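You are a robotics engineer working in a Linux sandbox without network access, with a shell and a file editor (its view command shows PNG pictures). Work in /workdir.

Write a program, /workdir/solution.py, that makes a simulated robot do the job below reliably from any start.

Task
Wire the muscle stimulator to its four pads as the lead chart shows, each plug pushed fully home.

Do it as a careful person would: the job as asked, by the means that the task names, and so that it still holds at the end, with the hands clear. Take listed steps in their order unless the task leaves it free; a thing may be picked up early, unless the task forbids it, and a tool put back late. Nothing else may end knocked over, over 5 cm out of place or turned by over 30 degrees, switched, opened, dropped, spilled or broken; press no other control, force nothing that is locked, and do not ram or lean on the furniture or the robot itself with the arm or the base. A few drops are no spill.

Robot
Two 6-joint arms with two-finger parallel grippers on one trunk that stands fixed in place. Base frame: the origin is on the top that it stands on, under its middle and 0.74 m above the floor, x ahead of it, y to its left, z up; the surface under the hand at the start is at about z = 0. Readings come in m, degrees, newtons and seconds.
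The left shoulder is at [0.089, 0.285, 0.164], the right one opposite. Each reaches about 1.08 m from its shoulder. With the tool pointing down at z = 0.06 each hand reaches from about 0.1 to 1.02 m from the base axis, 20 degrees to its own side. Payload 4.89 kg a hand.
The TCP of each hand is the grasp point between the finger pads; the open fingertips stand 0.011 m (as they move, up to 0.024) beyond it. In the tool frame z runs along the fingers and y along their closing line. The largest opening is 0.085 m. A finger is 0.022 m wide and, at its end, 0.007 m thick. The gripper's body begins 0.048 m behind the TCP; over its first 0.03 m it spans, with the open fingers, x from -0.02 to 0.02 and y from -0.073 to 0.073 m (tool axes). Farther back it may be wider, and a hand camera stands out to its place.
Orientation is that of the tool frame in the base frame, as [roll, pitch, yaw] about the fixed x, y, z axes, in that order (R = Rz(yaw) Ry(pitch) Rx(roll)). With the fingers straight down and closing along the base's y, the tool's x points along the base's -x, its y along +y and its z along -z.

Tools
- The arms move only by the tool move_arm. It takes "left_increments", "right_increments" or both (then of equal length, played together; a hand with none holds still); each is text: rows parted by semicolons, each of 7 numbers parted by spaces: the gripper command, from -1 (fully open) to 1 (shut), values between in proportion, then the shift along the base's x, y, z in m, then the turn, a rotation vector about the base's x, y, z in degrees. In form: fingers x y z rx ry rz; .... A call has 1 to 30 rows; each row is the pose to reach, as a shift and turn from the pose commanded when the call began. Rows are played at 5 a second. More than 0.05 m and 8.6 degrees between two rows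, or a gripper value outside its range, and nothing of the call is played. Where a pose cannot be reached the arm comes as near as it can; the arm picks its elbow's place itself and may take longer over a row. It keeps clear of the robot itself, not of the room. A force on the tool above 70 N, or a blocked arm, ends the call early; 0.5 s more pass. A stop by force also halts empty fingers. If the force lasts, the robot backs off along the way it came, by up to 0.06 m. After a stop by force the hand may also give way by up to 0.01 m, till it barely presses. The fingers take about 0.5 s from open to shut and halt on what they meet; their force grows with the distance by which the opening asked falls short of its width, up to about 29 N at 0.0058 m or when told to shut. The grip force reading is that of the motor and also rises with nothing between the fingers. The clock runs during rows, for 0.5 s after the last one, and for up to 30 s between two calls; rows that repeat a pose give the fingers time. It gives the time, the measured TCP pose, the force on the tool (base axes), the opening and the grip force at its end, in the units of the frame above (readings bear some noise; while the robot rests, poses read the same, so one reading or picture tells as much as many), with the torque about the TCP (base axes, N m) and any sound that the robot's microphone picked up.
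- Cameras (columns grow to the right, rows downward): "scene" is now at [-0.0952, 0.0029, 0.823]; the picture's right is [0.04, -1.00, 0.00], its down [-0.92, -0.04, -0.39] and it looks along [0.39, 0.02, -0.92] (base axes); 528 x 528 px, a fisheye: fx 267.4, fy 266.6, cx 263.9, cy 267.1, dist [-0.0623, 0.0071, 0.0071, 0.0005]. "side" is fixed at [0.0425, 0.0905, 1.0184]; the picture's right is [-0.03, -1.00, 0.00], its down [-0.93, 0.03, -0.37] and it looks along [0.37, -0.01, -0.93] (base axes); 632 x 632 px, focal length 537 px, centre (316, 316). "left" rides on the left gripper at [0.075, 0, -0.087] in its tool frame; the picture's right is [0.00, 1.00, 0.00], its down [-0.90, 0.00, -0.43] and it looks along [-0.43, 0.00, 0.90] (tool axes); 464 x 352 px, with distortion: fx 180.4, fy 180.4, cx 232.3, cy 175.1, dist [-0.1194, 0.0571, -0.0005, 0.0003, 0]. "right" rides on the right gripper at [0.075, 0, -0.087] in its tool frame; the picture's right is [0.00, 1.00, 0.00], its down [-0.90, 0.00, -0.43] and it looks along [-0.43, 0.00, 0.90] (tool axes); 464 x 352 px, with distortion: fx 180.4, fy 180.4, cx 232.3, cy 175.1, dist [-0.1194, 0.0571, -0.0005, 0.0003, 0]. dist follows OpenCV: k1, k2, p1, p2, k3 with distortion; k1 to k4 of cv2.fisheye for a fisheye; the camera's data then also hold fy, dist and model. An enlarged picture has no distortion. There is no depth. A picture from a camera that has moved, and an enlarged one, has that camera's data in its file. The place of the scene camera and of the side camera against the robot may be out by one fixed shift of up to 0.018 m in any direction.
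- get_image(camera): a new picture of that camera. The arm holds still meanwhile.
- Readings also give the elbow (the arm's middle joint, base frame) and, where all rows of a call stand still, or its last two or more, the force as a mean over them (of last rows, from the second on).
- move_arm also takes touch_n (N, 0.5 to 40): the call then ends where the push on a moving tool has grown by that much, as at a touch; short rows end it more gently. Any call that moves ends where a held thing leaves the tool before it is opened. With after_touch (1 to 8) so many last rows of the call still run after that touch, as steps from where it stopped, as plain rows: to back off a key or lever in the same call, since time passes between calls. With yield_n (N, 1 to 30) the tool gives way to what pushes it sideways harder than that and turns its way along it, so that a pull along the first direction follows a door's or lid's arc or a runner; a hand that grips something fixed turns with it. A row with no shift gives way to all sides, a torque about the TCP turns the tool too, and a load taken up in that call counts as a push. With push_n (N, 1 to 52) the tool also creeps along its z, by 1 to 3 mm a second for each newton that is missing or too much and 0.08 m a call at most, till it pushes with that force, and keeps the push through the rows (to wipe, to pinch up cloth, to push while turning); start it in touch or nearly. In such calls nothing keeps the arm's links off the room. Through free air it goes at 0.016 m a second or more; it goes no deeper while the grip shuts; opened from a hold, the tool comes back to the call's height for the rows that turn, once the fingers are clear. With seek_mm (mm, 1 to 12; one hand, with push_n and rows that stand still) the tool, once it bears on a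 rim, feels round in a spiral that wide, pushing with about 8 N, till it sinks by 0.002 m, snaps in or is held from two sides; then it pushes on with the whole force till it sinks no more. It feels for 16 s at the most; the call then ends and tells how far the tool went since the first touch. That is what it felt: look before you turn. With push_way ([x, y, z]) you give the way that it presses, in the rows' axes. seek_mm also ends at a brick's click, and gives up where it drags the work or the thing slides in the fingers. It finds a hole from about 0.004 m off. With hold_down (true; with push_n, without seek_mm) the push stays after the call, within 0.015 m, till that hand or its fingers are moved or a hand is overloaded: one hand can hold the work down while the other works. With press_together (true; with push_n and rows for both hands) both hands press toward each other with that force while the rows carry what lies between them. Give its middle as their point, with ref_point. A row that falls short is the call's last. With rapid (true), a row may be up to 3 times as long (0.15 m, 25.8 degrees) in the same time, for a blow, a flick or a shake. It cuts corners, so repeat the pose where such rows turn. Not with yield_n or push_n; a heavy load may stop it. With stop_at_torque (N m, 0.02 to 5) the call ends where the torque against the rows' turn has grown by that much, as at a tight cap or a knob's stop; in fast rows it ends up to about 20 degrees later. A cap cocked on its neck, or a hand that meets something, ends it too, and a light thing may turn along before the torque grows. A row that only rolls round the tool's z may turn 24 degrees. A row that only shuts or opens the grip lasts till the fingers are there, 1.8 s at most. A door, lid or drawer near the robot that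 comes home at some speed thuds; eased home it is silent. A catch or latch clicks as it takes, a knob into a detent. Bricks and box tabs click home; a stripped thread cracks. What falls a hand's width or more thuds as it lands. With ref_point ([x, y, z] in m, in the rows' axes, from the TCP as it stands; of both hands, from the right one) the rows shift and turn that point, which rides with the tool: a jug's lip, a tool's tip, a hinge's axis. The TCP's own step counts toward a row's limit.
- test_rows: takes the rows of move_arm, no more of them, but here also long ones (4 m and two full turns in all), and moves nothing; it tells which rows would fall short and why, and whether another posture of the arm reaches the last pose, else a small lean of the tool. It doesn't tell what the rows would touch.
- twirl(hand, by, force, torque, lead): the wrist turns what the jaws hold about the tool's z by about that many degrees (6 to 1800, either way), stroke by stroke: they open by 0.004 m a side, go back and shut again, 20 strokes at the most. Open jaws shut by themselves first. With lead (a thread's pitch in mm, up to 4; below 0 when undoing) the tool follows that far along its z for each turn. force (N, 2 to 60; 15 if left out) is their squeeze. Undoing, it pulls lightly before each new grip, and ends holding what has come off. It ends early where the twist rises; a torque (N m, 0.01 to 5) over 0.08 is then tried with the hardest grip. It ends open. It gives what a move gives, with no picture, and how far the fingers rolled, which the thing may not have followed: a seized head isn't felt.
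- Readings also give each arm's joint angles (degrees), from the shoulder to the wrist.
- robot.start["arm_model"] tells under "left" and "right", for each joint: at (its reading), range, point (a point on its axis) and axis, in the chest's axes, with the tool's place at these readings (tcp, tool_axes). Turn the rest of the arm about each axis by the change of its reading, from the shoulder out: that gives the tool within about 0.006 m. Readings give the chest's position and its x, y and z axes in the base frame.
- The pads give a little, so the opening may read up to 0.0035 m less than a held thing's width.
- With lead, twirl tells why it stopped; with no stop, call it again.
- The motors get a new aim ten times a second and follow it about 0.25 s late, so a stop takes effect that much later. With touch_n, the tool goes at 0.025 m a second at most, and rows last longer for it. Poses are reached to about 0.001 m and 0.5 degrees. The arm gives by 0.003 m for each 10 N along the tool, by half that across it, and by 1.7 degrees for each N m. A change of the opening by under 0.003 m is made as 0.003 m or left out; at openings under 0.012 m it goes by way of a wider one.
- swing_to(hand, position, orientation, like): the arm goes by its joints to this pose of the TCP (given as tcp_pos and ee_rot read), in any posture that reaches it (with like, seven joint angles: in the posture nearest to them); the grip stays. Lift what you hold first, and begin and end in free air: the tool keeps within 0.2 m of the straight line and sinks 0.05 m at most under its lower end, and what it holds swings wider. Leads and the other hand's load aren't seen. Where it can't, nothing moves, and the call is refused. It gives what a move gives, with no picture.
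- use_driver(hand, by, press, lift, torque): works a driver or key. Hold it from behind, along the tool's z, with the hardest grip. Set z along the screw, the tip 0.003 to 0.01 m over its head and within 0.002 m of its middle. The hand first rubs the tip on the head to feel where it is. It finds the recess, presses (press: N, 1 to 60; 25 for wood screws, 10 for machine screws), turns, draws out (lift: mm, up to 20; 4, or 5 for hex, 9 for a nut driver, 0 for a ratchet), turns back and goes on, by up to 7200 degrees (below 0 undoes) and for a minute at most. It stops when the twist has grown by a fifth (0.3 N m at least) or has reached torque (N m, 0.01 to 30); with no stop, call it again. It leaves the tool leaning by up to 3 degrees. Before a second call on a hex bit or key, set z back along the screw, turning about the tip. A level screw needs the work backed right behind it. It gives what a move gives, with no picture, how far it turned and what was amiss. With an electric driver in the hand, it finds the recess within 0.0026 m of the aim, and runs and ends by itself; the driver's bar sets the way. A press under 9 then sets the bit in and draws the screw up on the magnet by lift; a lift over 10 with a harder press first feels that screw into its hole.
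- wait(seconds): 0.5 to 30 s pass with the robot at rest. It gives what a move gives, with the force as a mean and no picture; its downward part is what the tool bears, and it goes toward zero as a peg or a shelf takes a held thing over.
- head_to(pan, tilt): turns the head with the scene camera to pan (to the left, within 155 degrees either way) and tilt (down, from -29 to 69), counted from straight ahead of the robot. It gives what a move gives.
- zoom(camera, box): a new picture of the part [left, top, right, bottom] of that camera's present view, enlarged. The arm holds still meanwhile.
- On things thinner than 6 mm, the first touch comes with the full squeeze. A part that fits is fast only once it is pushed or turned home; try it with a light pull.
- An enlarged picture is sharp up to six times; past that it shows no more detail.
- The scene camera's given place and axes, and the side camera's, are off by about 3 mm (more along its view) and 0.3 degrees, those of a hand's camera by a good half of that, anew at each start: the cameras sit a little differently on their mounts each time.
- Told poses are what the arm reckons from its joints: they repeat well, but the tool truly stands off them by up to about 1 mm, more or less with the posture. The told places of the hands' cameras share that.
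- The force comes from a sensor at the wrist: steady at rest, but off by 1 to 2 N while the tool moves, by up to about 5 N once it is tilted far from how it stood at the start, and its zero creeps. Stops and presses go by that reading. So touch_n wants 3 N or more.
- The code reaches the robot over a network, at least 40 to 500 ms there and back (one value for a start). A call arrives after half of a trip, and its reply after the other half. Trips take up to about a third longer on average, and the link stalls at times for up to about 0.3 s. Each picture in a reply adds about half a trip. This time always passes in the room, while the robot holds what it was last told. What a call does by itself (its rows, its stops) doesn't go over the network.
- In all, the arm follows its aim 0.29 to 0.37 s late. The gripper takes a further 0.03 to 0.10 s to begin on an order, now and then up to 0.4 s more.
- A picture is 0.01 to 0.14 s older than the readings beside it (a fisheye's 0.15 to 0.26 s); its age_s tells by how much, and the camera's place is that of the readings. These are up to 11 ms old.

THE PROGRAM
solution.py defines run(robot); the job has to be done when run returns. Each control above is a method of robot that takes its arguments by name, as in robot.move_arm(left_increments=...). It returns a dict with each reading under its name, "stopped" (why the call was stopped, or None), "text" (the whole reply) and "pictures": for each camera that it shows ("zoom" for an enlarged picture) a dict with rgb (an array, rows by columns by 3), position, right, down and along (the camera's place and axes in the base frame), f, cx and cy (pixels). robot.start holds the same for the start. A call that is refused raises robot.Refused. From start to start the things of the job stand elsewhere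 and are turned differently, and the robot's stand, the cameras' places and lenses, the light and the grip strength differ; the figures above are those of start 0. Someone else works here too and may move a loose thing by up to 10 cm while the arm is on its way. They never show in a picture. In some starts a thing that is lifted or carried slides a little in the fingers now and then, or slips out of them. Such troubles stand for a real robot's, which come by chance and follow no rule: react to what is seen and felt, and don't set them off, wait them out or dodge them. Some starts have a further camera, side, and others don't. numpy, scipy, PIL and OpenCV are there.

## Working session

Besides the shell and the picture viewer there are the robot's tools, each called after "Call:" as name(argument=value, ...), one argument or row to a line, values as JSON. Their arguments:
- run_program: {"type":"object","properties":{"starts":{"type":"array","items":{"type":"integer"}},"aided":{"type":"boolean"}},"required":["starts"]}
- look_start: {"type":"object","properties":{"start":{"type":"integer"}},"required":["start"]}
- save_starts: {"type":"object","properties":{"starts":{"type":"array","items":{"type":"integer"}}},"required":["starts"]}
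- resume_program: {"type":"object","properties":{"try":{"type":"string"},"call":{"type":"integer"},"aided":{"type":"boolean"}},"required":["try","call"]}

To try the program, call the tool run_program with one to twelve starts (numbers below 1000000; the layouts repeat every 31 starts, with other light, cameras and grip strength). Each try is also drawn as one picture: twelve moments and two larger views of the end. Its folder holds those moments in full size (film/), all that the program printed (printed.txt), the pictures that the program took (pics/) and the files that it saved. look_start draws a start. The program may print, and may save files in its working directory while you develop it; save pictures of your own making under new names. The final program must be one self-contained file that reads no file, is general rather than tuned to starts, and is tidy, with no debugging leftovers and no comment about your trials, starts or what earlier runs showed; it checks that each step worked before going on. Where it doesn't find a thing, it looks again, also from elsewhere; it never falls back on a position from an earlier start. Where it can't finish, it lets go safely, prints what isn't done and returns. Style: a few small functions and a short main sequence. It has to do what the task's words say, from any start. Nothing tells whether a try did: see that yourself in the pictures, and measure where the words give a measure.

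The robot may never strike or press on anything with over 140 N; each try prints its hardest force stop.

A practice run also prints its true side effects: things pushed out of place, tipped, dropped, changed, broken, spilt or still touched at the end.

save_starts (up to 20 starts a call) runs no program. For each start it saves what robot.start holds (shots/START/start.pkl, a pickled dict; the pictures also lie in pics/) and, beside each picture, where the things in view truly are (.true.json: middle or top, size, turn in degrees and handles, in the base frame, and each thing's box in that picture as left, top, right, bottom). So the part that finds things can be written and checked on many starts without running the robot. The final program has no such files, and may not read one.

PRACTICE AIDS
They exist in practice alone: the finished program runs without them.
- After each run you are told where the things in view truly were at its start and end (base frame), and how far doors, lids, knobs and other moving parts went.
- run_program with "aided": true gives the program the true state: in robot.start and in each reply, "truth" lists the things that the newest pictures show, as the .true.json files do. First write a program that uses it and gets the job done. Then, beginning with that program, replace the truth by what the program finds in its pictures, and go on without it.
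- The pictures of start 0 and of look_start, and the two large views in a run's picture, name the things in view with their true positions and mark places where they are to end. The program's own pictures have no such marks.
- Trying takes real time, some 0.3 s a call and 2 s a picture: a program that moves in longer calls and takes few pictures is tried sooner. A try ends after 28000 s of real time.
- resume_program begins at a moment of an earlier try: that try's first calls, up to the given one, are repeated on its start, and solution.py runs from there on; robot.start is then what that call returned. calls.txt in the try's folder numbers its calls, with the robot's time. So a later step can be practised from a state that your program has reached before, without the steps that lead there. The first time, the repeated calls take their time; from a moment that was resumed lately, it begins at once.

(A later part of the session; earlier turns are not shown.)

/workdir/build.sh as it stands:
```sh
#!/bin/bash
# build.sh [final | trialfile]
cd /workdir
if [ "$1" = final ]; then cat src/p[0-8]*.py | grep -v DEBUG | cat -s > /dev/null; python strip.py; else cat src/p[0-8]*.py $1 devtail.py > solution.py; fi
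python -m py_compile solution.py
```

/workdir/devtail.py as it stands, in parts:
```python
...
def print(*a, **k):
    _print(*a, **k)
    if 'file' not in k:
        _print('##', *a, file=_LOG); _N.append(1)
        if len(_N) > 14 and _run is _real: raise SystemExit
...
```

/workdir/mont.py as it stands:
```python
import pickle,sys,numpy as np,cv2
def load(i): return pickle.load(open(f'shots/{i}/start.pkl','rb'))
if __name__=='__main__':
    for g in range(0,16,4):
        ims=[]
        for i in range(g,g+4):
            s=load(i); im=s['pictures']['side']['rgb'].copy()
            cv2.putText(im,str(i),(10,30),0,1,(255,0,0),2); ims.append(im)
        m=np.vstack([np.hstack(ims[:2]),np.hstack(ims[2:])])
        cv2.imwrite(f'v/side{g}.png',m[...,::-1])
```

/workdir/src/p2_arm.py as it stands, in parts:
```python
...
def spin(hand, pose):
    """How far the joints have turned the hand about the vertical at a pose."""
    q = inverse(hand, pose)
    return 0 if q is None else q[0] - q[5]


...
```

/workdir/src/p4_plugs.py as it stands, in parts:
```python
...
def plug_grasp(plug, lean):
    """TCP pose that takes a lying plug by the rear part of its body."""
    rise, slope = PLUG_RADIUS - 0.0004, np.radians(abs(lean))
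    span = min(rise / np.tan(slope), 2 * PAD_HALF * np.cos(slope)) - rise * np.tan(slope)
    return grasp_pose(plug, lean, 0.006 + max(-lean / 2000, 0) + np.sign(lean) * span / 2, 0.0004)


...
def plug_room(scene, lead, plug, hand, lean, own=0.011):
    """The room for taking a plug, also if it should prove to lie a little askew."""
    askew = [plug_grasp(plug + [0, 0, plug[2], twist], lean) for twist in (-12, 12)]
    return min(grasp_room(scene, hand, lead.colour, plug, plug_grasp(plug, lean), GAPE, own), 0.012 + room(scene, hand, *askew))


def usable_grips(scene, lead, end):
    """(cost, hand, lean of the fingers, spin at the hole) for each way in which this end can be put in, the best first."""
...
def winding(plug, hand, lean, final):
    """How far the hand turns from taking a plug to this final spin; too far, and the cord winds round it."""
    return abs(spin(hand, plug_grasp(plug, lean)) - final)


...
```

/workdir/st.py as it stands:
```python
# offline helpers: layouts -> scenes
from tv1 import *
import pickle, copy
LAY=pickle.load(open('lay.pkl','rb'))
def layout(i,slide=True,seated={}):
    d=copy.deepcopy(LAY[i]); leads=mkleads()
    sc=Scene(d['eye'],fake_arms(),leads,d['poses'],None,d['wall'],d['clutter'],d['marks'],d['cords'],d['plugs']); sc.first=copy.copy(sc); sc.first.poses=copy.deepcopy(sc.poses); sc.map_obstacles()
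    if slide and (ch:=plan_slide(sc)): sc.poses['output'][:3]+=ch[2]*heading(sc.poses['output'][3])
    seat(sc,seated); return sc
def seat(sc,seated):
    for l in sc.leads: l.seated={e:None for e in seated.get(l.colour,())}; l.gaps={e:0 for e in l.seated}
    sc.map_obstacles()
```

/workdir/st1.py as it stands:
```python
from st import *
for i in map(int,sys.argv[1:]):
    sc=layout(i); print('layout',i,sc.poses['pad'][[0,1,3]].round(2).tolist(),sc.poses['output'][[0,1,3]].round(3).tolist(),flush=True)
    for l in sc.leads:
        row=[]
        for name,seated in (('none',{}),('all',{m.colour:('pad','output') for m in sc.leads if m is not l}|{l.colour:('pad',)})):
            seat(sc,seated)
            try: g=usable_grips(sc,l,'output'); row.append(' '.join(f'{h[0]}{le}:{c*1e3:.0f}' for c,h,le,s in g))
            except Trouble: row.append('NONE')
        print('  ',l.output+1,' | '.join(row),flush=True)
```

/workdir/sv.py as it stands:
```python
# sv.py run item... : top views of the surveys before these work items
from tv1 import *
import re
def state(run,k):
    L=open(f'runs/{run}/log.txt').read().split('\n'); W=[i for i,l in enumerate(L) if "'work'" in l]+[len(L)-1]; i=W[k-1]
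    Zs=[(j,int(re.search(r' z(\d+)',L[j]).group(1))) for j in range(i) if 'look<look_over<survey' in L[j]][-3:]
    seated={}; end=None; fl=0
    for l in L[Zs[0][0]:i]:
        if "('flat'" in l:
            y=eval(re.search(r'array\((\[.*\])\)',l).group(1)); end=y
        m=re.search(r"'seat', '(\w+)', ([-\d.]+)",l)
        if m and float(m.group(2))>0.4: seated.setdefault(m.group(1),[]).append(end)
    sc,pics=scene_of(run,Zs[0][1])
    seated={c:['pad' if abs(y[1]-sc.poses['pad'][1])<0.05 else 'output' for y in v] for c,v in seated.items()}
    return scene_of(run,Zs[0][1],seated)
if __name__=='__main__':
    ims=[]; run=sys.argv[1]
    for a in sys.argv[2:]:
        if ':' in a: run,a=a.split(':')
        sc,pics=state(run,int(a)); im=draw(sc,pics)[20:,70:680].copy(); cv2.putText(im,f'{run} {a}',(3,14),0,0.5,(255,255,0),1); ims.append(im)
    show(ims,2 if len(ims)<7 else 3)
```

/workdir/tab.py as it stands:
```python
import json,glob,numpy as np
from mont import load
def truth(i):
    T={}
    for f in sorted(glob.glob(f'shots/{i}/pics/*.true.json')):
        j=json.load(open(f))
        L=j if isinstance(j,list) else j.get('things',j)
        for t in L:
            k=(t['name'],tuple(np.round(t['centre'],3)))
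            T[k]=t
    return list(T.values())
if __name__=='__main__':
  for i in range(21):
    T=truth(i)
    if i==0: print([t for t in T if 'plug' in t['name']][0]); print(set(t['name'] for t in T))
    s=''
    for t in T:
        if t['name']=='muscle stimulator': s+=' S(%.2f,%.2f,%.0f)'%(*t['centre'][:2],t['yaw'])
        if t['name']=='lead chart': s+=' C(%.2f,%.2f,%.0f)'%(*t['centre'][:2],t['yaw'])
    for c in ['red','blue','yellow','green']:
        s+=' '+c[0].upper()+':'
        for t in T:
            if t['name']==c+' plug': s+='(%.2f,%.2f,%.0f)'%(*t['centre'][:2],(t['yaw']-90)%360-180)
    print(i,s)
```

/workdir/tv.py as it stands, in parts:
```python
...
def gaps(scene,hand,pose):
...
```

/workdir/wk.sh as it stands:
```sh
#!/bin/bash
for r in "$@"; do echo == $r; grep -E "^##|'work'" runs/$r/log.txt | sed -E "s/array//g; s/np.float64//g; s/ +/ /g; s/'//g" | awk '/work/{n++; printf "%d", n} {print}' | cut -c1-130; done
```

```bash
cd /workdir && (timeout 570 python st1.py 20 6 5 > /tmp/a.txt 2>&1 & timeout 570 python st1.py 14 19 2 > /tmp/b.txt 2>&1; wait); cat /tmp/a.txt /tmp/b.txt; python tab.py | head -40
```

```text
layout 20 [0.25, 0.21, 0.0] [0.314, 0.449, 6.0]
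   1 l-20:8 l-12:8 l-5:10 | l-20:8 l-12:8 l-5:14
   2 l-20:12 | r-20:21 r-5:22
   3 l-20:10 r-12:12 r7:13 r-20:13 l7:15 | r-12:12 r-20:13
   4 l7:5 r7:6 l16:8 r-12:10 r-5:11 r-20:11 r16:16 | r-12:10 r-5:11 r-20:11 l7:13
layout 6 [0.25, 0.26, 3.0] [0.335, 0.49, -3.0]
   1 l7:2 l16:3 l-5:6 l-12:8 l-20:9 | l7:2 l16:3 l-5:6 l-12:8 l-20:9
   2 l7:4 l-5:7 l16:8 l-12:8 l-20:9 | l-5:7 l-12:8 l-20:9 l7:10
   3 l-20:9 l-12:9 r-20:13 | l-20:9 l-12:9 r-20:13
   4 r-12:6 r-20:8 l-20:13 r-5:14 | r-12:6 r-20:8 l-20:13 r-5:17
layout 5 [0.23, 0.16, 6.0] [0.345, 0.402, 3.0]
   1 l-12:6 l-20:7 l-5:15 | l-12:6 l-20:7 l-5:15
   2 r7:6 l-12:8 l-20:9 r-12:12 r-20:12 l7:15 | l-12:8 l-20:9 r7:11 r-12:12 r-20:12
   3 r7:2 l7:5 l-12:8 r-5:8 l16:9 l-20:9 r-12:10 r16:11 r-20:11 | r7:6 l-12:8 r-5:8 l-20:9 r-12:10 r-20:11
   4 r7:1 l7:2 r-5:4 l16:5 r16:6 r-12:8 r-20:9 l-12:12 | r7:1 l7:2 r-5:4 r16:6 l16:7 r-12:8 r-20:9 l-12:12
layout 14 [0.27, 0.2, 3.0] [0.334, 0.442, 3.0]
   1 l-5:4 l-12:7 l-20:8 l7:13 | l-5:7 l-12:8 l-20:9 l7:13
   2 l-20:9 l-12:11 r-20:13 | l-20:9 l-12:11 r-20:13
   3 l-12:8 l-20:9 r-5:11 r-12:12 r-20:12 l7:15 | l-12:8 l-20:9 r-5:11 r-12:12 r-20:12
   4 r-5:4 r-12:6 r-20:8 l16:12 r7:13 r16:13 | r-5:4 r-12:6 r-20:8 l16:12 r16:13 r7:13
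layout 19 [0.23, 0.1, -9.0] [0.339, 0.352, 0.0]
   1 l-12:8 r-5:9 l-20:9 r7:10 r-12:12 | l-12:8 r-5:9 l-20:9 r-12:12
   2 r7:2 l7:5 r-5:7 l-12:8 r-12:9 l-20:9 r-20:9 l16:12 r16:14 | r7:5 r-5:7 l-12:8 r-12:9 l-20:9 r-20:9
   3 r7:2 l7:2 r16:4 l16:5 r-5:6 r-12:8 l-5:9 r-20:9 l-12:9 l-20:11 | r7:3 r16:6 r-5:6 r-12:8 l-5:9 r-20:9 l7:9 l-12:9 l-20:11
   4 r7:0 l7:1 r16:2 l16:3 l-5:4 r-5:4 l-12:6 r-12:6 l-20:7 r-20:7 | r7:0 l7:1 r16:2 l16:3 l-5:4 r-5:4 l-12:6 r-12:6 l-20:7 r-20:7
layout 2 [0.3, 0.26, 6.0] [0.356, 0.498, -3.0]
   1 l7:0 l16:1 l-5:4 l-12:6 l-20:7 | l7:0 l16:1 l-5:4 l-12:6 l-20:7
   2 l7:1 l16:4 l-5:5 l-12:8 l-20:9 r-12:13 | l7:1 l-5:5 l-12:8 l-20:9 l16:10 r-12:13
   3 l-5:6 l7:6 l-12:8 l-20:9 r-20:13 | l-5:6 l-12:8 l-20:9 r-20:13
   4 r-5:4 r-12:6 r-20:9 l-5:10 l-12:12 r7:15 | r-5:4 r-12:6 r-20:9 l-12:12 l-5:12 r7:15
{'name': 'red plug', 'centre': [0.204, -0.156, 0.006], 'size': [0.012, 0.012, 0.052], 'yaw': -102.0, 'tilt': 90, 'foot_top_z': [-0.001, 0.013], 'box': [442, 414, 450, 442]}
{'muscle stimulator', 'green lead', 'red lead', 'leaflet', 'blue lead', 'yellow plug', 'yellow lead', 'blue plug', 'green plug', 'lead chart', 'red plug'}
0  C(0.58,-0.09,-85) S(0.37,0.20,-82) R:(0.20,-0.16,-12)(0.19,-0.20,-6) B:(0.23,-0.24,39)(0.24,-0.30,20) Y:(0.17,0.35,11)(0.18,0.31,11) G:(0.29,0.41,20)(0.31,0.37,17)
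1  C(0.55,0.21,-82) S(0.37,0.42,-80) R:(0.29,0.00,11)(0.30,-0.04,11) B:(0.14,-0.08,6)(0.14,-0.12,6) Y:(0.11,0.61,30)(0.13,0.57,30) G:(0.24,0.59,-12)(0.23,0.55,-12)
2  S(0.35,0.49,-92) C(0.53,0.22,-88) R:(0.11,0.15,40)(0.14,0.11,39) B:(0.24,0.04,0)(0.24,-0.00,0) Y:(0.29,0.78,-11)(0.28,0.73,-11) G:(0.17,0.66,-6)(0.17,0.62,-6)
3  C(0.62,0.04,-86) S(0.38,0.20,-96) R:(0.20,-0.19,-32)(0.18,-0.23,-32) B:(0.33,-0.29,0)(0.33,-0.34,0) Y:(0.23,0.53,21)(0.25,0.49,21) G:(0.14,0.24,37)
4  C(0.59,0.17,-94) S(0.37,0.42,-80) R:(0.31,0.11,15)(0.32,0.06,15) B:(0.12,0.01,-6)(0.12,-0.04,-6) Y:(0.12,0.64,-32)(0.10,0.60,-32) G:(0.25,0.51,-21)(0.23,0.46,-21)
5  C(0.50,0.28,-108) R:(0.28,0.00,-23)(0.26,-0.04,-23) B:(0.17,-0.10,-25)(0.15,-0.14,-25) Y:(0.16,0.69,-9)(0.16,0.64,-9) G:(0.33,0.58,12)(0.34,0.54,12)
6  C(0.49,0.31,-83) R:(0.10,0.13,-32)(0.07,0.10,-39) B:(0.16,0.01,-9)(0.16,-0.04,-17) Y:(0.31,0.84,10)(0.32,0.79,10) G:(0.19,0.66,-16)(0.17,0.62,-16)
7  C(0.57,0.09,-89) R:(0.36,0.01,17)(0.37,-0.03,17) B:(0.17,-0.05,-31)(0.14,-0.09,-31) Y:(0.17,0.57,-21)(0.15,0.53,-21) G:(0.31,0.57,17)(0.32,0.53,17)
8  C(0.61,0.18,-84) R:(0.14,0.09,-20)(0.13,0.05,-20) B:(0.37,-0.12,-19)(0.36,-0.16,-19) Y:(0.31,0.68,-16)(0.30,0.64,-15) G:(0.18,0.57,17)(0.19,0.53,18)
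9  C(0.62,-0.05,-88) S(0.35,0.22,-85) R:(0.22,-0.19,18)(0.24,-0.23,18) B:(0.36,-0.32,35)(0.39,-0.36,35) Y:(0.33,0.54,8)(0.34,0.49,8) G:(0.17,0.34,7)(0.17,0.29,7)
10  C(0.58,0.02,-72) S(0.37,0.19,-96) R:(0.35,-0.20,4)(0.36,-0.25,4) B:(0.31,-0.28,6)(0.32,-0.33,6) Y:(0.28,0.49,-29)(0.26,0.45,-29) G:(0.12,0.30,3)(0.12,0.25,3)
11  C(0.57,0.19,-85) S(0.34,0.39,-89) R:(0.18,-0.00,-7)(0.18,-0.05,-7) B:(0.35,-0.10,-16)(0.34,-0.14,-16) Y:(0.33,0.71,-25)(0.31,0.67,-25) G:(0.20,0.48,-12)(0.19,0.44,-12)
12  C(0.59,0.17,-90) R:(0.18,0.05,-3)(0.18,0.00,-3) B:(0.34,-0.03,7)(0.35,-0.07,7) Y:(0.25,0.76,21)(0.27,0.71,21) G:(0.22,0.65,3)(0.23,0.60,3)
13  S(0.36,0.46,-87) C(0.61,0.29,-92) R:(0.15,0.12,-17)(0.14,0.07,-17) B:(0.21,0.06,-5)(0.20,0.01,-5) Y:(0.11,0.64,-15) G:(0.27,0.64,35)(0.30,0.60,35)
14  C(0.49,0.28,-83) S(0.33,0.44,-88) R:(0.12,0.12,32)(0.15,0.09,32) B:(0.25,-0.03,16)(0.27,-0.07,16) Y:(0.15,0.68,-23)(0.13,0.64,-23) G:(0.18,0.57,-37)(0.16,0.54,-37)
15  S(0.36,0.41,-86) C(0.60,0.26,-86) R:(0.36,0.01,-26)(0.34,-0.04,-26) B:(0.12,0.00,-20)(0.10,-0.04,-20) Y:(0.25,0.67,37)(0.28,0.64,37) G:(0.23,0.59,-1)(0.23,0.55,-1)
16  C(0.51,0.25,-102) S(0.33,0.39,-94) R:(0.15,0.02,30)(0.17,-0.02,30) B:(0.21,-0.11,-19)(0.19,-0.15,-19) Y:(0.15,0.58,31)(0.17,0.54,31) G:(0.15,0.48,31)(0.18,0.45,31)
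17  C(0.61,0.26,-94) R:(0.15,0.14,-25)(0.13,0.10,-25) B:(0.27,-0.02,-26)(0.25,-0.07,-26) Y:(0.25,0.73,26)(0.27,0.69,26) G:(0.25,0.57,21)(0.26,0.53,21)
18  C(0.59,0.20,-101) R:(0.22,0.09,17)(0.23,0.04,17) B:(0.21,-0.02,-36)(0.18,-0.05,-36) Y:(0.24,0.71,27)(0.26,0.67,27) G:(0.23,0.54,-7)(0.23,0.50,-7)
19  C(0.55,0.18,-101) S(0.31,0.35,-90) R:(0.23,-0.05,17)(0.24,-0.10,17) B:(0.08,-0.13,-5)(0.08,-0.17,-5) Y:(0.33,0.62,-14)(0.32,0.57,-14) G:(0.23,0.50,-21)(0.21,0.46,-21)
20  C(0.47,0.24,-78) R:(0.08,0.15,-18)(0.07,0.11,-18) B:(0.14,-0.02,11)(0.15,-0.07,11) Y:(0.09,0.61,14)(0.10,0.57,14) G:(0.27,0.66,4)(0.28,0.62,4)
```

```bash
cd /workdir && ./build.sh && rm -rf src_034 && cp -r src src_034
```

```text
(no output)
```

Call:
run_program(
  starts=[14,20,4,9],
  aided=true,
)

```text
start 14: the program ran to its end; ended at 2767 s after 1167 calls; force stops 0; side effects: none; picture: runs/034_start14/film.png
truly, at the start (base frame, m): red lead middle [0.239, 0.173, 0.013]; red plug middle [0.121, 0.124, 0.006], turned -58.0 degrees; red plug middle [0.146, 0.085, 0.006], turned -58.0 degrees; blue lead middle [0.401, -0.006, 0.002]; blue plug middle [0.253, -0.025, 0.006], turned -74.0 degrees; blue plug middle [0.266, -0.069, 0.006], turned -74.0 degrees; yellow lead middle [0.278, 0.602, 0.002]; yellow plug middle [0.151, 0.68, 0.006], turned -113.0 degrees; yellow plug middle [0.133, 0.637, 0.006], turned -113.0 degrees; green lead middle [0.289, 0.464, 0.002]; green plug middle [0.185, 0.571, 0.006], turned -127.0 degrees; green plug middle [0.158, 0.535, 0.006], turned -127.0 degrees; lead chart middle [0.487, 0.278, 0.089], turned -83.0 degrees; clear tube middle [0.345, -0.175, 0.064], turned 180.0 degrees; pad board middle [0.272, 0.195, 0.014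], turned -87.0 degrees; muscle stimulator middle [0.332, 0.441, 0.038], turned -88.0 degrees
truly, at the end (base frame, m): red lead middle [0.239, 0.173, 0.013]; red plug middle [0.121, 0.124, 0.006], turned -58.0 degrees; red plug middle [0.146, 0.085, 0.006], turned -58.0 degrees; blue lead middle [0.401, -0.006, 0.002]; blue plug middle [0.253, -0.025, 0.006], turned -74.0 degrees; blue plug middle [0.266, -0.069, 0.006], turned -74.0 degrees; yellow lead middle [0.279, 0.604, 0.002]; yellow plug middle [0.151, 0.679, 0.006], turned -113.0 degrees; green lead middle [0.284, 0.545, 0.013]; green plug middle [0.285, 0.368, 0.036], turned 98.0 degrees; green plug middle [0.411, 0.74, 0.006], turned 164.0 degrees
Not done: the red lead into pad C, the red lead into output 1, the blue lead into pad B, the blue lead into output 2, the yellow lead into pad D, the yellow lead into output 3, the green lead into pad A

start 20: the program ran to its end; ended at 1039 s after 518 calls; force stops 0; side effects: stim red lead is still touched; picture: runs/034_start20/film.png
truly, at the start (base frame, m): red lead middle [0.214, 0.085, 0.006]; red plug middle [0.081, 0.15, 0.006], turned -108.0 degrees; red plug middle [0.067, 0.106, 0.006], turned -108.0 degrees; blue lead middle [0.287, -0.014, 0.002]; blue plug middle [0.138, -0.02, 0.006], turned -79.0 degrees; blue plug middle [0.147, -0.065, 0.006], turned -79.0 degrees; yellow lead middle [0.218, 0.663, 0.002]; yellow plug middle [0.088, 0.613, 0.006], turned -76.0 degrees; yellow plug middle [0.099, 0.568, 0.006], turned -76.0 degrees; green lead middle [0.42, 0.653, 0.002]; green plug middle [0.271, 0.664, 0.006], turned -86.0 degrees; green plug middle [0.275, 0.619, 0.006], turned -86.0 degrees; lead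 chart middle [0.473, 0.238, 0.089], turned -78.0 degrees; pad board middle [0.253, 0.209, 0.014], turned -90.0 degrees; clear tube middle [0.295, -0.175, 0.064], turned 180.0 degrees; clear tube middle [0.295, -0.235, 0.064], turned 180.0 degrees
truly, at the end (base frame, m): red lead middle [0.165, 0.411, 0.041]; red plug middle [0.216, 0.254, 0.04], turned 42.0 degrees; red plug middle [0.235, 0.503, 0.036], turned 100.0 degrees; blue lead middle [0.266, 0.317, 0.028]; blue plug middle [0.289, 0.164, 0.041], turned -68.0 degrees; blue plug middle [0.244, 0.46, 0.036], turned -79.0 degrees; yellow lead middle [0.17, 0.291, 0.035]; yellow plug middle [0.252, 0.416, 0.036], turned 101.0 degrees; yellow plug middle [0.215, 0.164, 0.041], turned -77.0 degrees; green lead middle [0.255, 0.289, 0.039]; green plug middle [0.29, 0.254, 0.042], turned -174.0 degrees; green plug middle [0.26, 0.373, 0.036], turned -80.0 degrees
red lead: there is no room to take it
no lead can be worked on
red lead: there is no room to take it
no lead can be worked on
red lead: there is no room to take it
no lead can be worked on
red lead: there is no room to take it
no lead can be worked on
green lead: there is no room to move it
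no lead can be worked on
green lead: there is no room to move it
no lead can be worked on
Not done: the green lead into output 4

start 4: the program ran to its end; ended at 2829 s after 1344 calls; force stops 0; side effects: none; picture: runs/034_start4/film.png
truly, at the start (base frame, m): red lead middle [0.443, 0.045, 0.002]; red plug middle [0.308, 0.108, 0.006], turned -75.0 degrees; red plug middle [0.321, 0.063, 0.006], turned -75.0 degrees; blue lead middle [0.268, -0.032, 0.002]; blue plug middle [0.124, 0.005, 0.006], turned -96.0 degrees; blue plug middle [0.119, -0.041, 0.006], turned -96.0 degrees; yellow lead middle [0.252, 0.603, 0.002]; yellow plug middle [0.125, 0.641, 0.006], turned -122.0 degrees; yellow plug middle [0.101, 0.602, 0.006], turned -122.0 degrees; green lead middle [0.349, 0.539, 0.003]; green plug middle [0.247, 0.505, 0.006], turned -111.0 degrees; green plug middle [0.231, 0.463, 0.006], turned -111.0 degrees; lead chart middle [0.586, 0.17, 0.089], turned -94.0 degrees; clear tube middle [0.345, -0.225, 0.064], turned 180.0 degrees; pad board middle [0.179, 0.223, 0.014], turned -94.0 degrees; muscle stimulator middle [0.366, 0.416, 0.037], turned -80.0 degrees
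truly, at the end (base frame, m): red lead middle [0.24, 0.36, 0.041]; red plug middle [0.145, 0.27, 0.04], turned 124.0 degrees; red plug middle [0.289, 0.467, 0.036], turned -80.0 degrees; blue lead middle [0.28, 0.262, 0.051]; blue plug middle [0.213, 0.175, 0.04], turned 127.0 degrees; blue plug middle [0.297, 0.424, 0.036], turned -80.0 degrees; yellow lead middle [0.396, 0.435, 0.044]; yellow plug middle [0.481, 0.644, 0.006], turned 148.0 degrees; yellow plug middle [0.305, 0.38, 0.036], turned 100.0 degrees; green lead middle [0.248, 0.364, 0.031]; green plug middle [0.313, 0.337, 0.036], turned 101.0 degrees; green plug middle [0.219, 0.265, 0.04], turned -22.0 degrees
Not done: the yellow lead into pad D

start 9: the program ran to its end; ended at 1084 s after 501 calls; force stops 0; side effects: none; picture: runs/034_start9/film.png
truly, at the start (base frame, m): red lead middle [0.369, -0.166, 0.002]; red plug middle [0.222, -0.19, 0.006], turned -72.0 degrees; red plug middle [0.236, -0.233, 0.006], turned -72.0 degrees; blue lead middle [0.509, -0.287, 0.002]; blue plug middle [0.361, -0.322, 0.006], turned -55.0 degrees; blue plug middle [0.387, -0.36, 0.006], turned -55.0 degrees; yellow lead middle [0.479, 0.534, 0.002]; yellow plug middle [0.33, 0.535, 0.006], turned -82.0 degrees; yellow plug middle [0.337, 0.49, 0.006], turned -82.0 degrees; green lead middle [0.316, 0.348, 0.002]; green plug middle [0.169, 0.339, 0.006], turned -83.0 degrees; green plug middle [0.175, 0.294, 0.006], turned -83.0 degrees; lead chart middle [0.62, -0.047, 0.089], turned -88.0 degrees; pad board middle [0.265, -0.033, 0.014], turned -95.0 degrees; muscle stimulator middle [0.353, 0.219, 0.037], turned -85.0 degrees
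truly, at the end (base frame, m): red lead middle [0.162, 0.147, 0.042]; red plug middle [0.232, 0.015, 0.04], turned 44.0 degrees; red plug middle [0.281, 0.276, 0.036], turned 95.0 degrees; blue lead middle [0.26, 0.083, 0.047]; blue plug middle [0.297, -0.081, 0.04], turned 153.0 degrees; blue plug middle [0.286, 0.232, 0.036], turned 95.0 degrees; yellow lead middle [0.25, 0.008, 0.051]; yellow plug middle [0.29, 0.188, 0.036], turned 95.0 degrees; yellow plug middle [0.223, -0.074, 0.04], turned 159.0 degrees; green lead middle [0.306, 0.162, 0.068]; green plug middle [0.294, 0.144, 0.036], turned 96.0 degrees; green plug middle [0.306, 0.008, 0.04], turned -48.0 degrees
green lead: there is no room for the hand
yellow lead: there is no room to move it
no lead can be worked on
yellow lead: there is no room to move it
no lead can be worked on
yellow lead: there is no room to move it
no lead can be worked on
yellow lead: something lies in the way of the fingers
yellow lead: something lies in the way of the fingers
```

```bash
cd /workdir; ./wk.sh 034_start14 034_start20 | cut -c1-190
```

```text
== 034_start14
1 (work, green, [pad, output], move_lead, ([ 0.2325, 0.5365, 0. , 140. ]), )
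2 (work, green, [pad, output], slide_back, ([0.332, 0.44 , 0. , 3. ]), ((0.018224104912868837),))
3 (work, green, [pad, output], move_lead, ([ 0.5775, 0.592 , 0. , 120. ]), )
4 (work, green, [pad, output], plug_in, ([ 0.543 , 0.6985, 0. , 200. ]), (output, left, -12))
5 (work, green, [pad], move_lead, ([ 0.3645, 0.7285, 0. , 70. ]), )
6 (work, green, [pad], move_lead, ([ 0.4155, 0.7435, 0. , 70. ]), )
7 (work, green, [pad], move_lead, ([ 0.4155, 0.745 , 0. , 70. ]), )
8 (work, green, [pad], move_lead, ([ 0.414 , 0.7435, 0. , 70. ]), )
9 (work, green, [pad], move_lead, ([ 0.414 , 0.7435, 0. , 70. ]), )
10 (work, green, [pad], move_lead, ([ 0.414 , 0.7435, 0. , 70. ]), )
11 (work, green, [pad], move_lead, ([ 0.414 , 0.7435, 0. , 70. ]), )
12 (work, green, [pad], move_lead, ([ 0.414, 0.745, 0. , 70. ]), )
13 (work, green, [pad], move_lead, ([ 0.414, 0.745, 0. , 70. ]), )
14 (work, green, [pad], move_lead, ([ 0.414, 0.745, 0. , 70. ]), )
15 (work, green, [pad], move_lead, ([ 0.417 , 0.7435, 0. , 70. ]), )
16 (work, green, [pad], move_lead, ([ 0.4155, 0.7465, 0. , 70. ]), )
17 (work, green, [pad], move_lead, ([ 0.414, 0.745, 0. , 70. ]), )
18 (work, green, [pad], move_lead, ([ 0.4155, 0.745 , 0. , 70. ]), )
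19 (work, green, [pad], move_lead, ([ 0.4155, 0.745 , 0. , 70. ]), )
20 (work, green, [pad], move_lead, ([ 0.4155, 0.745 , 0. , 70. ]), )
21 (work, green, [pad], move_lead, ([ 0.414, 0.745, 0. , 70. ]), )
22 (work, green, [pad], move_lead, ([ 0.414 , 0.7435, 0. , 70. ]), )
23 (work, green, [pad], move_lead, ([ 0.414 , 0.7435, 0. , 70. ]), )
24 (work, green, [pad], move_lead, ([ 0.414, 0.745, 0. , 70. ]), )
25 (work, green, [pad], move_lead, ([ 0.414 , 0.7435, 0. , 70. ]), )
26 (work, green, [pad], move_lead, ([ 0.4155, 0.7435, 0. , 70. ]), )
27 (work, green, [pad], move_lead, ([ 0.4155, 0.745 , 0. , 70. ]), )
28 (work, green, [pad], move_lead, ([ 0.4155, 0.742 , 0. , 70. ]), )
29 (work, green, [pad], move_lead, ([ 0.414 , 0.7435, 0. , 70. ]), )
30 (work, green, [pad], move_lead, ([ 0.4155, 0.745 , 0. , 70. ]), )
31 (work, green, [pad], move_lead, ([ 0.414, 0.745, 0. , 70. ]), )
32 (work, green, [pad], move_lead, ([ 0.414, 0.745, 0. , 70. ]), )
33 (work, green, [pad], move_lead, ([ 0.414, 0.745, 0. , 70. ]), )
34 (work, green, [pad], move_lead, ([ 0.414 , 0.7435, 0. , 70. ]), )
35 (work, green, [pad], move_lead, ([ 0.4155, 0.745 , 0. , 70. ]), )
36 (work, green, [pad], move_lead, ([ 0.414, 0.745, 0. , 70. ]), )
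37 (work, green, [pad], move_lead, ([ 0.414 , 0.7435, 0. , 70. ]), )
38 (work, green, [pad], move_lead, ([ 0.414, 0.745, 0. , 70. ]), )
39 (work, green, [pad], move_lead, ([ 0.414 , 0.7435, 0. , 70. ]), )
40 (work, green, [pad], move_lead, ([ 0.414 , 0.7435, 0. , 70. ]), )
41 (work, green, [pad], move_lead, ([ 0.417, 0.745, 0. , 70. ]), )
42 (work, green, [pad], move_lead, ([ 0.4155, 0.745 , 0. , 70. ]), )
43 (work, green, [pad], move_lead, ([ 0.4155, 0.7465, 0. , 70. ]), )
44 (work, green, [pad], move_lead, ([ 0.414 , 0.7435, 0. , 70. ]), )
45 (work, green, [pad], move_lead, ([ 0.4155, 0.7435, 0. , 70. ]), )
46 (work, green, [pad], move_lead, ([ 0.4155, 0.745 , 0. , 70. ]), )
47 (work, green, [pad], move_lead, ([ 0.4155, 0.745 , 0. , 70. ]), )
48 (work, green, [pad], move_lead, ([ 0.4155, 0.7435, 0. , 70. ]), )
49 (work, green, [pad], move_lead, ([ 0.414 , 0.7435, 0. , 70. ]), )
50 (work, green, [pad], move_lead, ([ 0.417 , 0.7435, 0. , 70. ]), )
51 (work, green, [pad], move_lead, ([ 0.4155, 0.745 , 0. , 70. ]), )
52 (work, green, [pad], move_lead, ([ 0.414 , 0.7435, 0. , 70. ]), )
53 (work, green, [pad], move_lead, ([ 0.4155, 0.745 , 0. , 70. ]), )
54 (work, green, [pad], move_lead, ([ 0.414 , 0.7435, 0. , 70. ]), )
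55 (work, green, [pad], move_lead, ([ 0.417 , 0.7435, 0. , 70. ]), )
56 (work, green, [pad], move_lead, ([ 0.414, 0.745, 0. , 70. ]), )
57 (work, green, [pad], move_lead, ([ 0.4155, 0.745 , 0. , 70. ]), )
58 (work, green, [pad], move_lead, ([ 0.414, 0.745, 0. , 70. ]), )
59 (work, green, [pad], move_lead, ([ 0.414, 0.745, 0. , 70. ]), )
## Not done: the red lead into pad C, the red lead into output 1, the blue lead into pad B, the blue lead into output 2, the yello
== 034_start20
1 (work, red, [pad, output], slide_back, ([0.286, 0.446, 0. , 9. ]), ((0.03300000000000003),))
2 (work, red, [pad, output], move_lead, ([ 0.129, 0.136, 0. , 170. ]), )
3 (work, red, [pad, output], plug_in, ([ 0.174 , 0.0085, 0. , 200. ]), (pad, right, 42))
4 (work, red, [output], plug_in, ([ 0.2265, 0.115 , 0.008 , 160. ]), (output, left, -20))
5 (work, blue, [pad, output], plug_in, ([ 0.141, -0.02 , 0. , 190. ]), (pad, left, 48))
6 (work, blue, [output], plug_in, ([ 0.1605, -0.077 , 0. , 220. ]), (output, right, -5))
7 (work, green, [pad, output], move_lead, ([ 0.5115, 0.682 , 0. , 160. ]), )
8 (work, green, [pad, output], plug_in, ([ 0.294, -0.035, 0. , 180. ]), (pad, right, 48))
9 (work, green, [output], plug_in, ([ 0.267, 0.046, 0. , 250. ]), (output, right, -5))
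10 (work, yellow, [pad, output], move_lead, ([ 0.2685, 0.73 , 0. , 30. ]), )
11 (work, yellow, [pad, output], move_lead, ([ 0.5475, -0.0755, 0. , 100. ]), )
12 (work, yellow, [pad, output], plug_in, ([ 0.2955, -0.02 , 0. , 160. ]), (pad, left, 48))
13 (work, yellow, [output], plug_in, ([ 0.2805, 0.016 , 0. , 230. ]), (output, right, -5))
## red lead: there is no room to take it
14## no lead can be worked on
## red lead: there is no room to take it
15## no lead can be worked on
## red lead: there is no room to take it
16## no lead can be worked on
17 (work, green, [pad], push_again, ([0.287, 0.255, 0.028]), )
18 (work, green, [pad], push_again, ([0.287, 0.255, 0.028]), )
19 (work, green, [pad], push_again, ([0.287, 0.255, 0.028]), )
## red lead: there is no room to take it
20## no lead can be worked on
## green lead: there is no room to move it
21## no lead can be worked on
## green lead: there is no room to move it
22## no lead can be worked on
## Not done: the green lead into output 4
```

```bash
cd /workdir && ./wk.sh 034_start4 034_start9 | cut -c1-190
```

```text
== 034_start4
1 (work, green, [pad, output], move_lead, ([ 0.234, 0.463, 0. , 160. ]), )
2 (work, green, [pad, output], plug_in, ([ 0.4725, 0.529 , 0. , 190. ]), (output, left, 7))
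3 (work, green, [pad], plug_in, ([ 0.609 , 0.4405, 0. , 300. ]), (pad, left, 48))
4 (work, red, [pad, output], move_lead, ([ 0.501 , -0.0275, 0. , 0. ]), )
5 (work, red, [pad, output], plug_in, ([ 0.363 , 0.1345, 0. , 40. ]), (pad, left, 48))
6 (work, red, [output], plug_in, ([ 0.3585, 0.07 , 0. , 300. ]), (output, right, 7))
7 (work, blue, [pad, output], plug_in, ([ 0.126 , 0.0055, 0. , 180. ]), (pad, left, 48))
8 (work, blue, [output], plug_in, ([ 0.1215, -0.0545, 0. , 220. ]), (output, right, 7))
9 (work, yellow, [pad, output], move_lead, ([ 0.36 , 0.5935, 0. , 60. ]), )
10 (work, yellow, [pad, output], plug_in, ([ 0.3735, 0.583 , 0. , 130. ]), (output, left, 7))
11 (work, yellow, [pad], move_lead, ([ 0.411 , 0.5965, 0. , 80. ]), )
12 (work, yellow, [pad], move_lead, ([ 0.4845, 0.6445, 0. , 50. ]), )
13 (work, yellow, [pad], move_lead, ([ 0.4845, 0.643 , 0. , 50. ]), )
14 (work, yellow, [pad], move_lead, ([ 0.483 , 0.6415, 0. , 50. ]), )
15 (work, yellow, [pad], move_lead, ([ 0.483, 0.643, 0. , 50. ]), )
16 (work, yellow, [pad], move_lead, ([ 0.483 , 0.6415, 0. , 50. ]), )
17 (work, yellow, [pad], move_lead, ([ 0.483 , 0.6415, 0. , 50. ]), )
18 (work, yellow, [pad], move_lead, ([ 0.483 , 0.6415, 0. , 50. ]), )
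19 (work, yellow, [pad], move_lead, ([ 0.483 , 0.6415, 0. , 50. ]), )
20 (work, yellow, [pad], move_lead, ([ 0.483 , 0.6415, 0. , 50. ]), )
21 (work, yellow, [pad], move_lead, ([ 0.4845, 0.6415, 0. , 50. ]), )
22 (work, yellow, [pad], move_lead, ([ 0.4815, 0.64 , 0. , 50. ]), )
23 (work, yellow, [pad], move_lead, ([ 0.483 , 0.6415, 0. , 50. ]), )
24 (work, yellow, [pad], move_lead, ([ 0.483 , 0.6415, 0. , 50. ]), )
25 (work, yellow, [pad], move_lead, ([ 0.489 , 0.6415, 0. , 50. ]), )
26 (work, yellow, [pad], move_lead, ([ 0.483 , 0.6445, 0. , 60. ]), )
27 (work, yellow, [pad], move_lead, ([ 0.4845, 0.646 , 0. , 60. ]), )
28 (work, yellow, [pad], move_lead, ([ 0.4845, 0.646 , 0. , 60. ]), )
29 (work, yellow, [pad], move_lead, ([ 0.4845, 0.6475, 0. , 60. ]), )
30 (work, yellow, [pad], move_lead, ([ 0.483, 0.646, 0. , 60. ]), )
31 (work, yellow, [pad], move_lead, ([ 0.483 , 0.6445, 0. , 60. ]), )
32 (work, yellow, [pad], move_lead, ([ 0.4845, 0.6475, 0. , 60. ]), )
33 (work, yellow, [pad], move_lead, ([ 0.4845, 0.646 , 0. , 60. ]), )
34 (work, yellow, [pad], move_lead, ([ 0.4845, 0.646 , 0. , 60. ]), )
35 (work, yellow, [pad], move_lead, ([ 0.486 , 0.6475, 0. , 60. ]), )
36 (work, yellow, [pad], move_lead, ([ 0.483, 0.646, 0. , 60. ]), )
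37 (work, yellow, [pad], move_lead, ([ 0.483, 0.646, 0. , 60. ]), )
38 (work, yellow, [pad], move_lead, ([ 0.4845, 0.646 , 0. , 60. ]), )
39 (work, yellow, [pad], move_lead, ([ 0.483 , 0.6445, 0. , 60. ]), )
40 (work, yellow, [pad], move_lead, ([ 0.4845, 0.646 , 0. , 60. ]), )
41 (work, yellow, [pad], move_lead, ([ 0.483, 0.646, 0. , 60. ]), )
42 (work, yellow, [pad], move_lead, ([ 0.4845, 0.6475, 0. , 60. ]), )
43 (work, yellow, [pad], move_lead, ([ 0.483, 0.646, 0. , 60. ]), )
44 (work, yellow, [pad], move_lead, ([ 0.4845, 0.646 , 0. , 60. ]), )
45 (work, yellow, [pad], move_lead, ([ 0.4845, 0.6475, 0. , 60. ]), )
46 (work, yellow, [pad], move_lead, ([ 0.4845, 0.646 , 0. , 60. ]), )
47 (work, yellow, [pad], move_lead, ([ 0.4845, 0.646 , 0. , 60. ]), )
48 (work, yellow, [pad], move_lead, ([ 0.483, 0.646, 0. , 60. ]), )
49 (work, yellow, [pad], move_lead, ([ 0.483, 0.646, 0. , 60. ]), )
50 (work, yellow, [pad], move_lead, ([ 0.483 , 0.6445, 0. , 60. ]), )
51 (work, yellow, [pad], move_lead, ([ 0.4845, 0.646 , 0. , 60. ]), )
52 (work, yellow, [pad], move_lead, ([ 0.483 , 0.6445, 0. , 60. ]), )
53 (work, yellow, [pad], move_lead, ([ 0.4845, 0.6475, 0. , 60. ]), )
54 (work, yellow, [pad], move_lead, ([ 0.4845, 0.646 , 0. , 60. ]), )
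55 (work, yellow, [pad], move_lead, ([ 0.4845, 0.646 , 0. , 60. ]), )
56 (work, yellow, [pad], move_lead, ([ 0.4845, 0.646 , 0. , 60. ]), )
57 (work, yellow, [pad], move_lead, ([ 0.4845, 0.646 , 0. , 60. ]), )
58 (work, yellow, [pad], move_lead, ([ 0.4845, 0.646 , 0. , 60. ]), )
59 (work, yellow, [pad], move_lead, ([ 0.4845, 0.646 , 0. , 60. ]), )
## Not done: the yellow lead into pad D
== 034_start9
1 (work, green, [pad, output], move_lead, ([0.2145, 0.2995, 0. , 0. ]), )
## green lead: there is no room for the hand
2 (work, green, [pad, output], move_lead, ([ 0.1785, 0.295 , 0. , 190. ]), )
3 (work, green, [pad, output], plug_in, ([ 0.516, 0.322, 0. , 230. ]), (output, right, -5))
4 (work, green, [pad], plug_in, ([ 0.5535, 0.232 , 0. , 280. ]), (pad, left, 42))
5 (work, red, [pad, output], move_lead, ([ 0.2685, -0.1745, 0. , 20. ]), )
6 (work, red, [pad, output], plug_in, ([ 0.2205, -0.2375, 0. , 160. ]), (pad, left, 36))
7 (work, red, [output], plug_in, ([ 0.21 , -0.1955, 0. , 190. ]), (output, right, 7))
8 (work, blue, [pad, output], move_lead, ([ 0.609 , -0.2765, 0. , 40. ]), )
9 (work, blue, [pad, output], plug_in, ([ 0.222, -0.218, 0. , 230. ]), (pad, left, 48))
10 (work, blue, [output], plug_in, ([ 0.249 , -0.2525, 0. , 230. ]), (output, right, 7))
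11 (work, yellow, [pad, output], move_lead, ([ 0.4155, 0.5005, 0. , 10. ]), )
12 (work, yellow, [pad, output], plug_in, ([ 0.5355, 0.3805, 0. , 160. ]), (output, left, 7))
## yellow lead: there is no room to move it
13## no lead can be worked on
## yellow lead: there is no room to move it
14## no lead can be worked on
## yellow lead: there is no room to move it
15## no lead can be worked on
16 (work, yellow, [pad], move_lead, ([ 0.3975, 0.37 , 0. , 110. ]), )
17 (work, yellow, [pad], plug_in, ([ 0.4575, 0.3955, 0. , 70. ]), (pad, left, 36))
## yellow lead: something lies in the way of the fingers
18 (work, yellow, [pad], plug_in, ([ 0.4575, 0.394 , 0. , 70. ]), (pad, left, 36))
## yellow lead: something lies in the way of the fingers
19 (work, yellow, [pad], move_lead, ([ 0.4425, 0.3565, 0. , 70. ]), )
20 (work, yellow, [pad], plug_in, ([ 0.4815, 0.418 , 0. , 60. ]), (pad, left, 42))
```

```bash
cd /workdir && python sv.py 034_start14 3 4 5 7 034_start4:10 034_start4:11 034_start4:13 034_start9:13 034_start20:14
```

```text
(no output)
```

View /workdir/v/m.png

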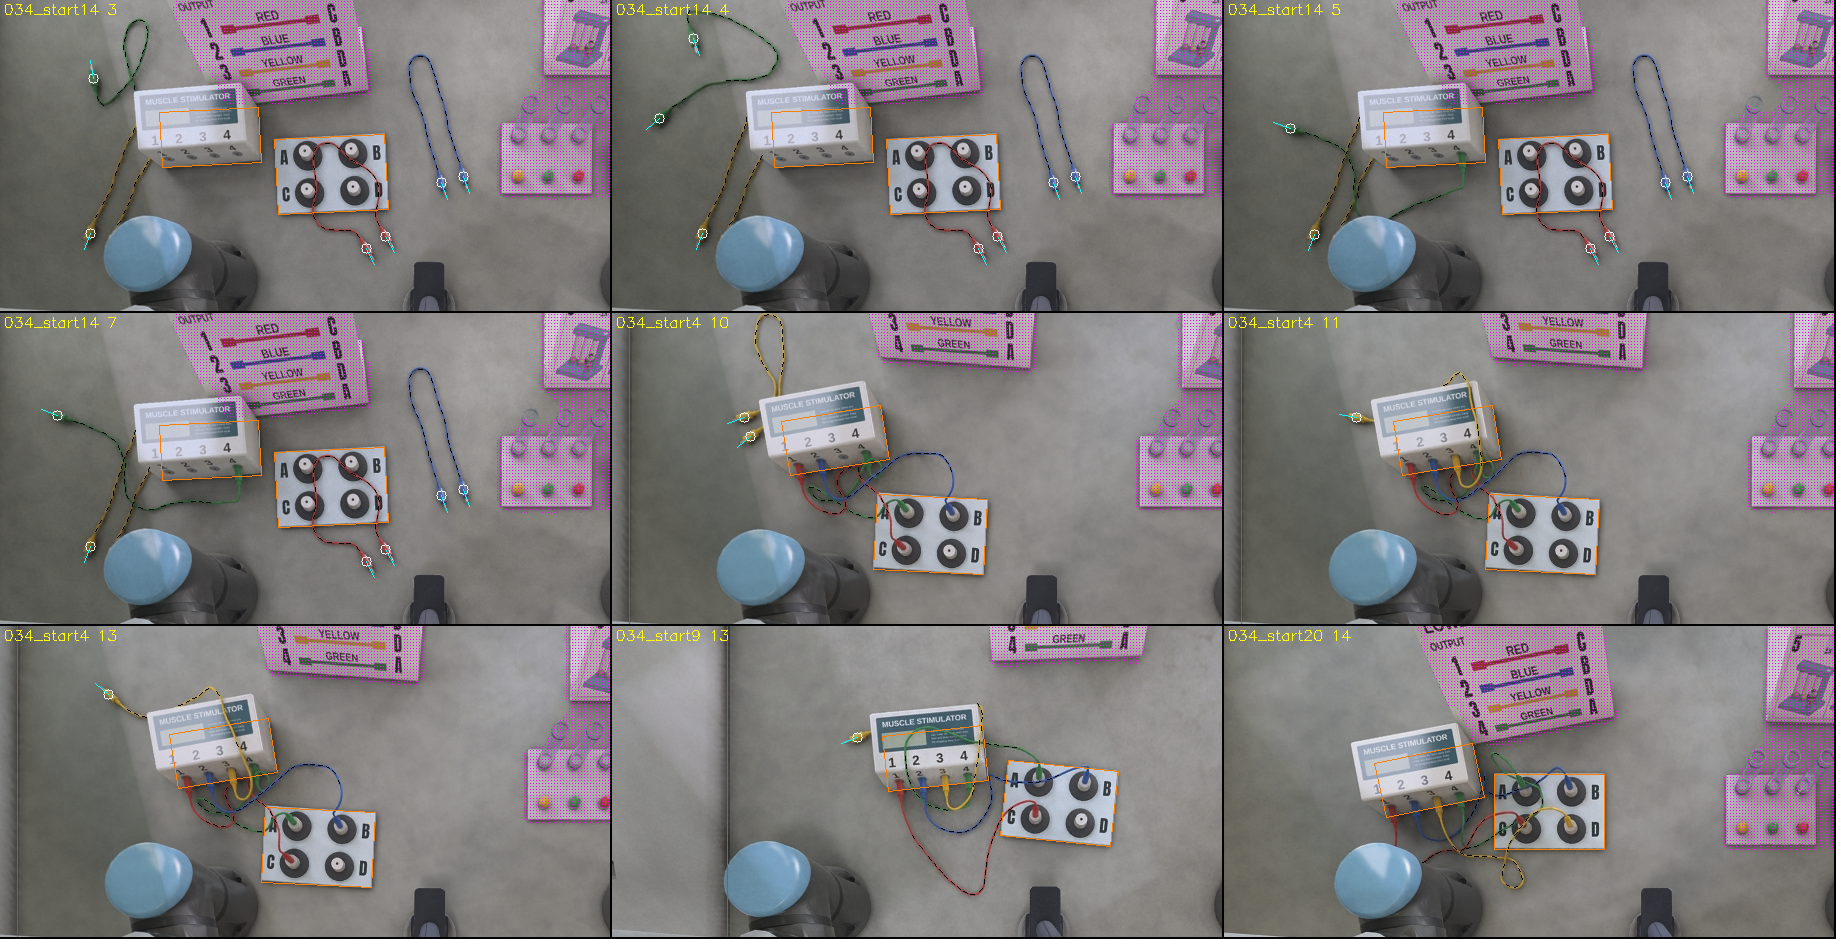

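```bash
cd /workdir && cat > /tmp/e.py <<'EOF'
from sv import *
for run,k,c in (('034_start14',7,'green'),('034_start4',13,'yellow'),('034_start9',13,'yellow')):
    sc,pics=state(run,k); lead=next(l for l in sc.leads if l.colour==c); lead.moved=True
    g=usable_grips(sc,lead,'pad'); plug=sc.plugs[c][0]; print(run,plug.round(2))
    for cost,hand,lean,final in g: print('  ',round(cost*1e3,1),hand,lean,round(final),'spin',round(spin(hand,plug_grasp(plug,lean))),'wind',round(winding(plug,hand,lean,final)),'room',round(plug_room(sc,lead,plug,hand,lean)*1e3),gaps(sc,hand,plug_grasp(plug,lean)))
EOF
PYTHONPATH=. python /tmp/e.py; grep -n "'landing'" runs/034_start14/log.txt | sed -n '3,6p' | cut -c1-250;  grep -n "'landing'" runs/034_start4/log.txt | sed -n '3,6p' | cut -c1-250
```

```text
173:    ('landing', 'left', array([ 0.3645,  0.7285,  0.    , 70.    ]), (180, 0), 0, (array([   0.415,    0.76 ,    0.   , -105.   ]), 0))
198:    ('landing', 'left', array([ 0.4155,  0.7435,  0.    , 70.    ]), (180, 0), 0, (array([   0.415,    0.76 ,    0.   , -105.   ]), 0))
223:    ('landing', 'left', array([ 0.4155,  0.745 ,  0.    , 70.    ]), (180, 0), 0, (array([   0.415,    0.76 ,    0.   , -105.   ]), 0))
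248:    ('landing', 'left', array([ 0.414 ,  0.7435,  0.    , 70.    ]), (180, 0), 0, (array([   0.415,    0.76 ,    0.   , -105.   ]), 0))
486:    ('landing', 'left', array([ 0.36  ,  0.5935,  0.    , 60.    ]), (180, 0), np.float64(0.18718172987767792), (array([  0.29 ,   0.635,   0.   , -15.   ]), -90))
577:    ('landing', 'left', array([ 0.411 ,  0.5965,  0.    , 80.    ]), (0, 0), 0, (array([   0.49,    0.66,    0.  , -120.  ]), 180))
610:    ('landing', 'left', array([ 0.4845,  0.6445,  0.    , 50.    ]), (180, 0), 0, (array([   0.49,    0.66,    0.  , -120.  ]), 0))
643:    ('landing', 'left', array([ 0.4845,  0.643 ,  0.    , 50.    ]), (180, 0), 0, (array([   0.49,    0.66,    0.  , -120.  ]), 0))Traceback (most recent call last):
  File "/tmp/e.py", line 1, in <module>
    from sv import *
  File "/workdir/sv.py", line 2, in <module>
    from tv1 import *
  File "/workdir/tv1.py", line 1, in <module>
    from tv import *
  File "/workdir/tv.py", line 2, in <module>
    exec(''.join(open(f).read() for f in sorted(glob.glob('src/p[0-8]*.py'))))
    ~~~~^^^^^^^^^^^^^^^^^^^^^^^^^^^^^^^^^^^^^^^^^^^^^^^^^^^^^^^^^^^^^^^^^^^^^^
  File "<string>", line 11, in <module>
ModuleNotFoundError: No module named 'cv2'
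```

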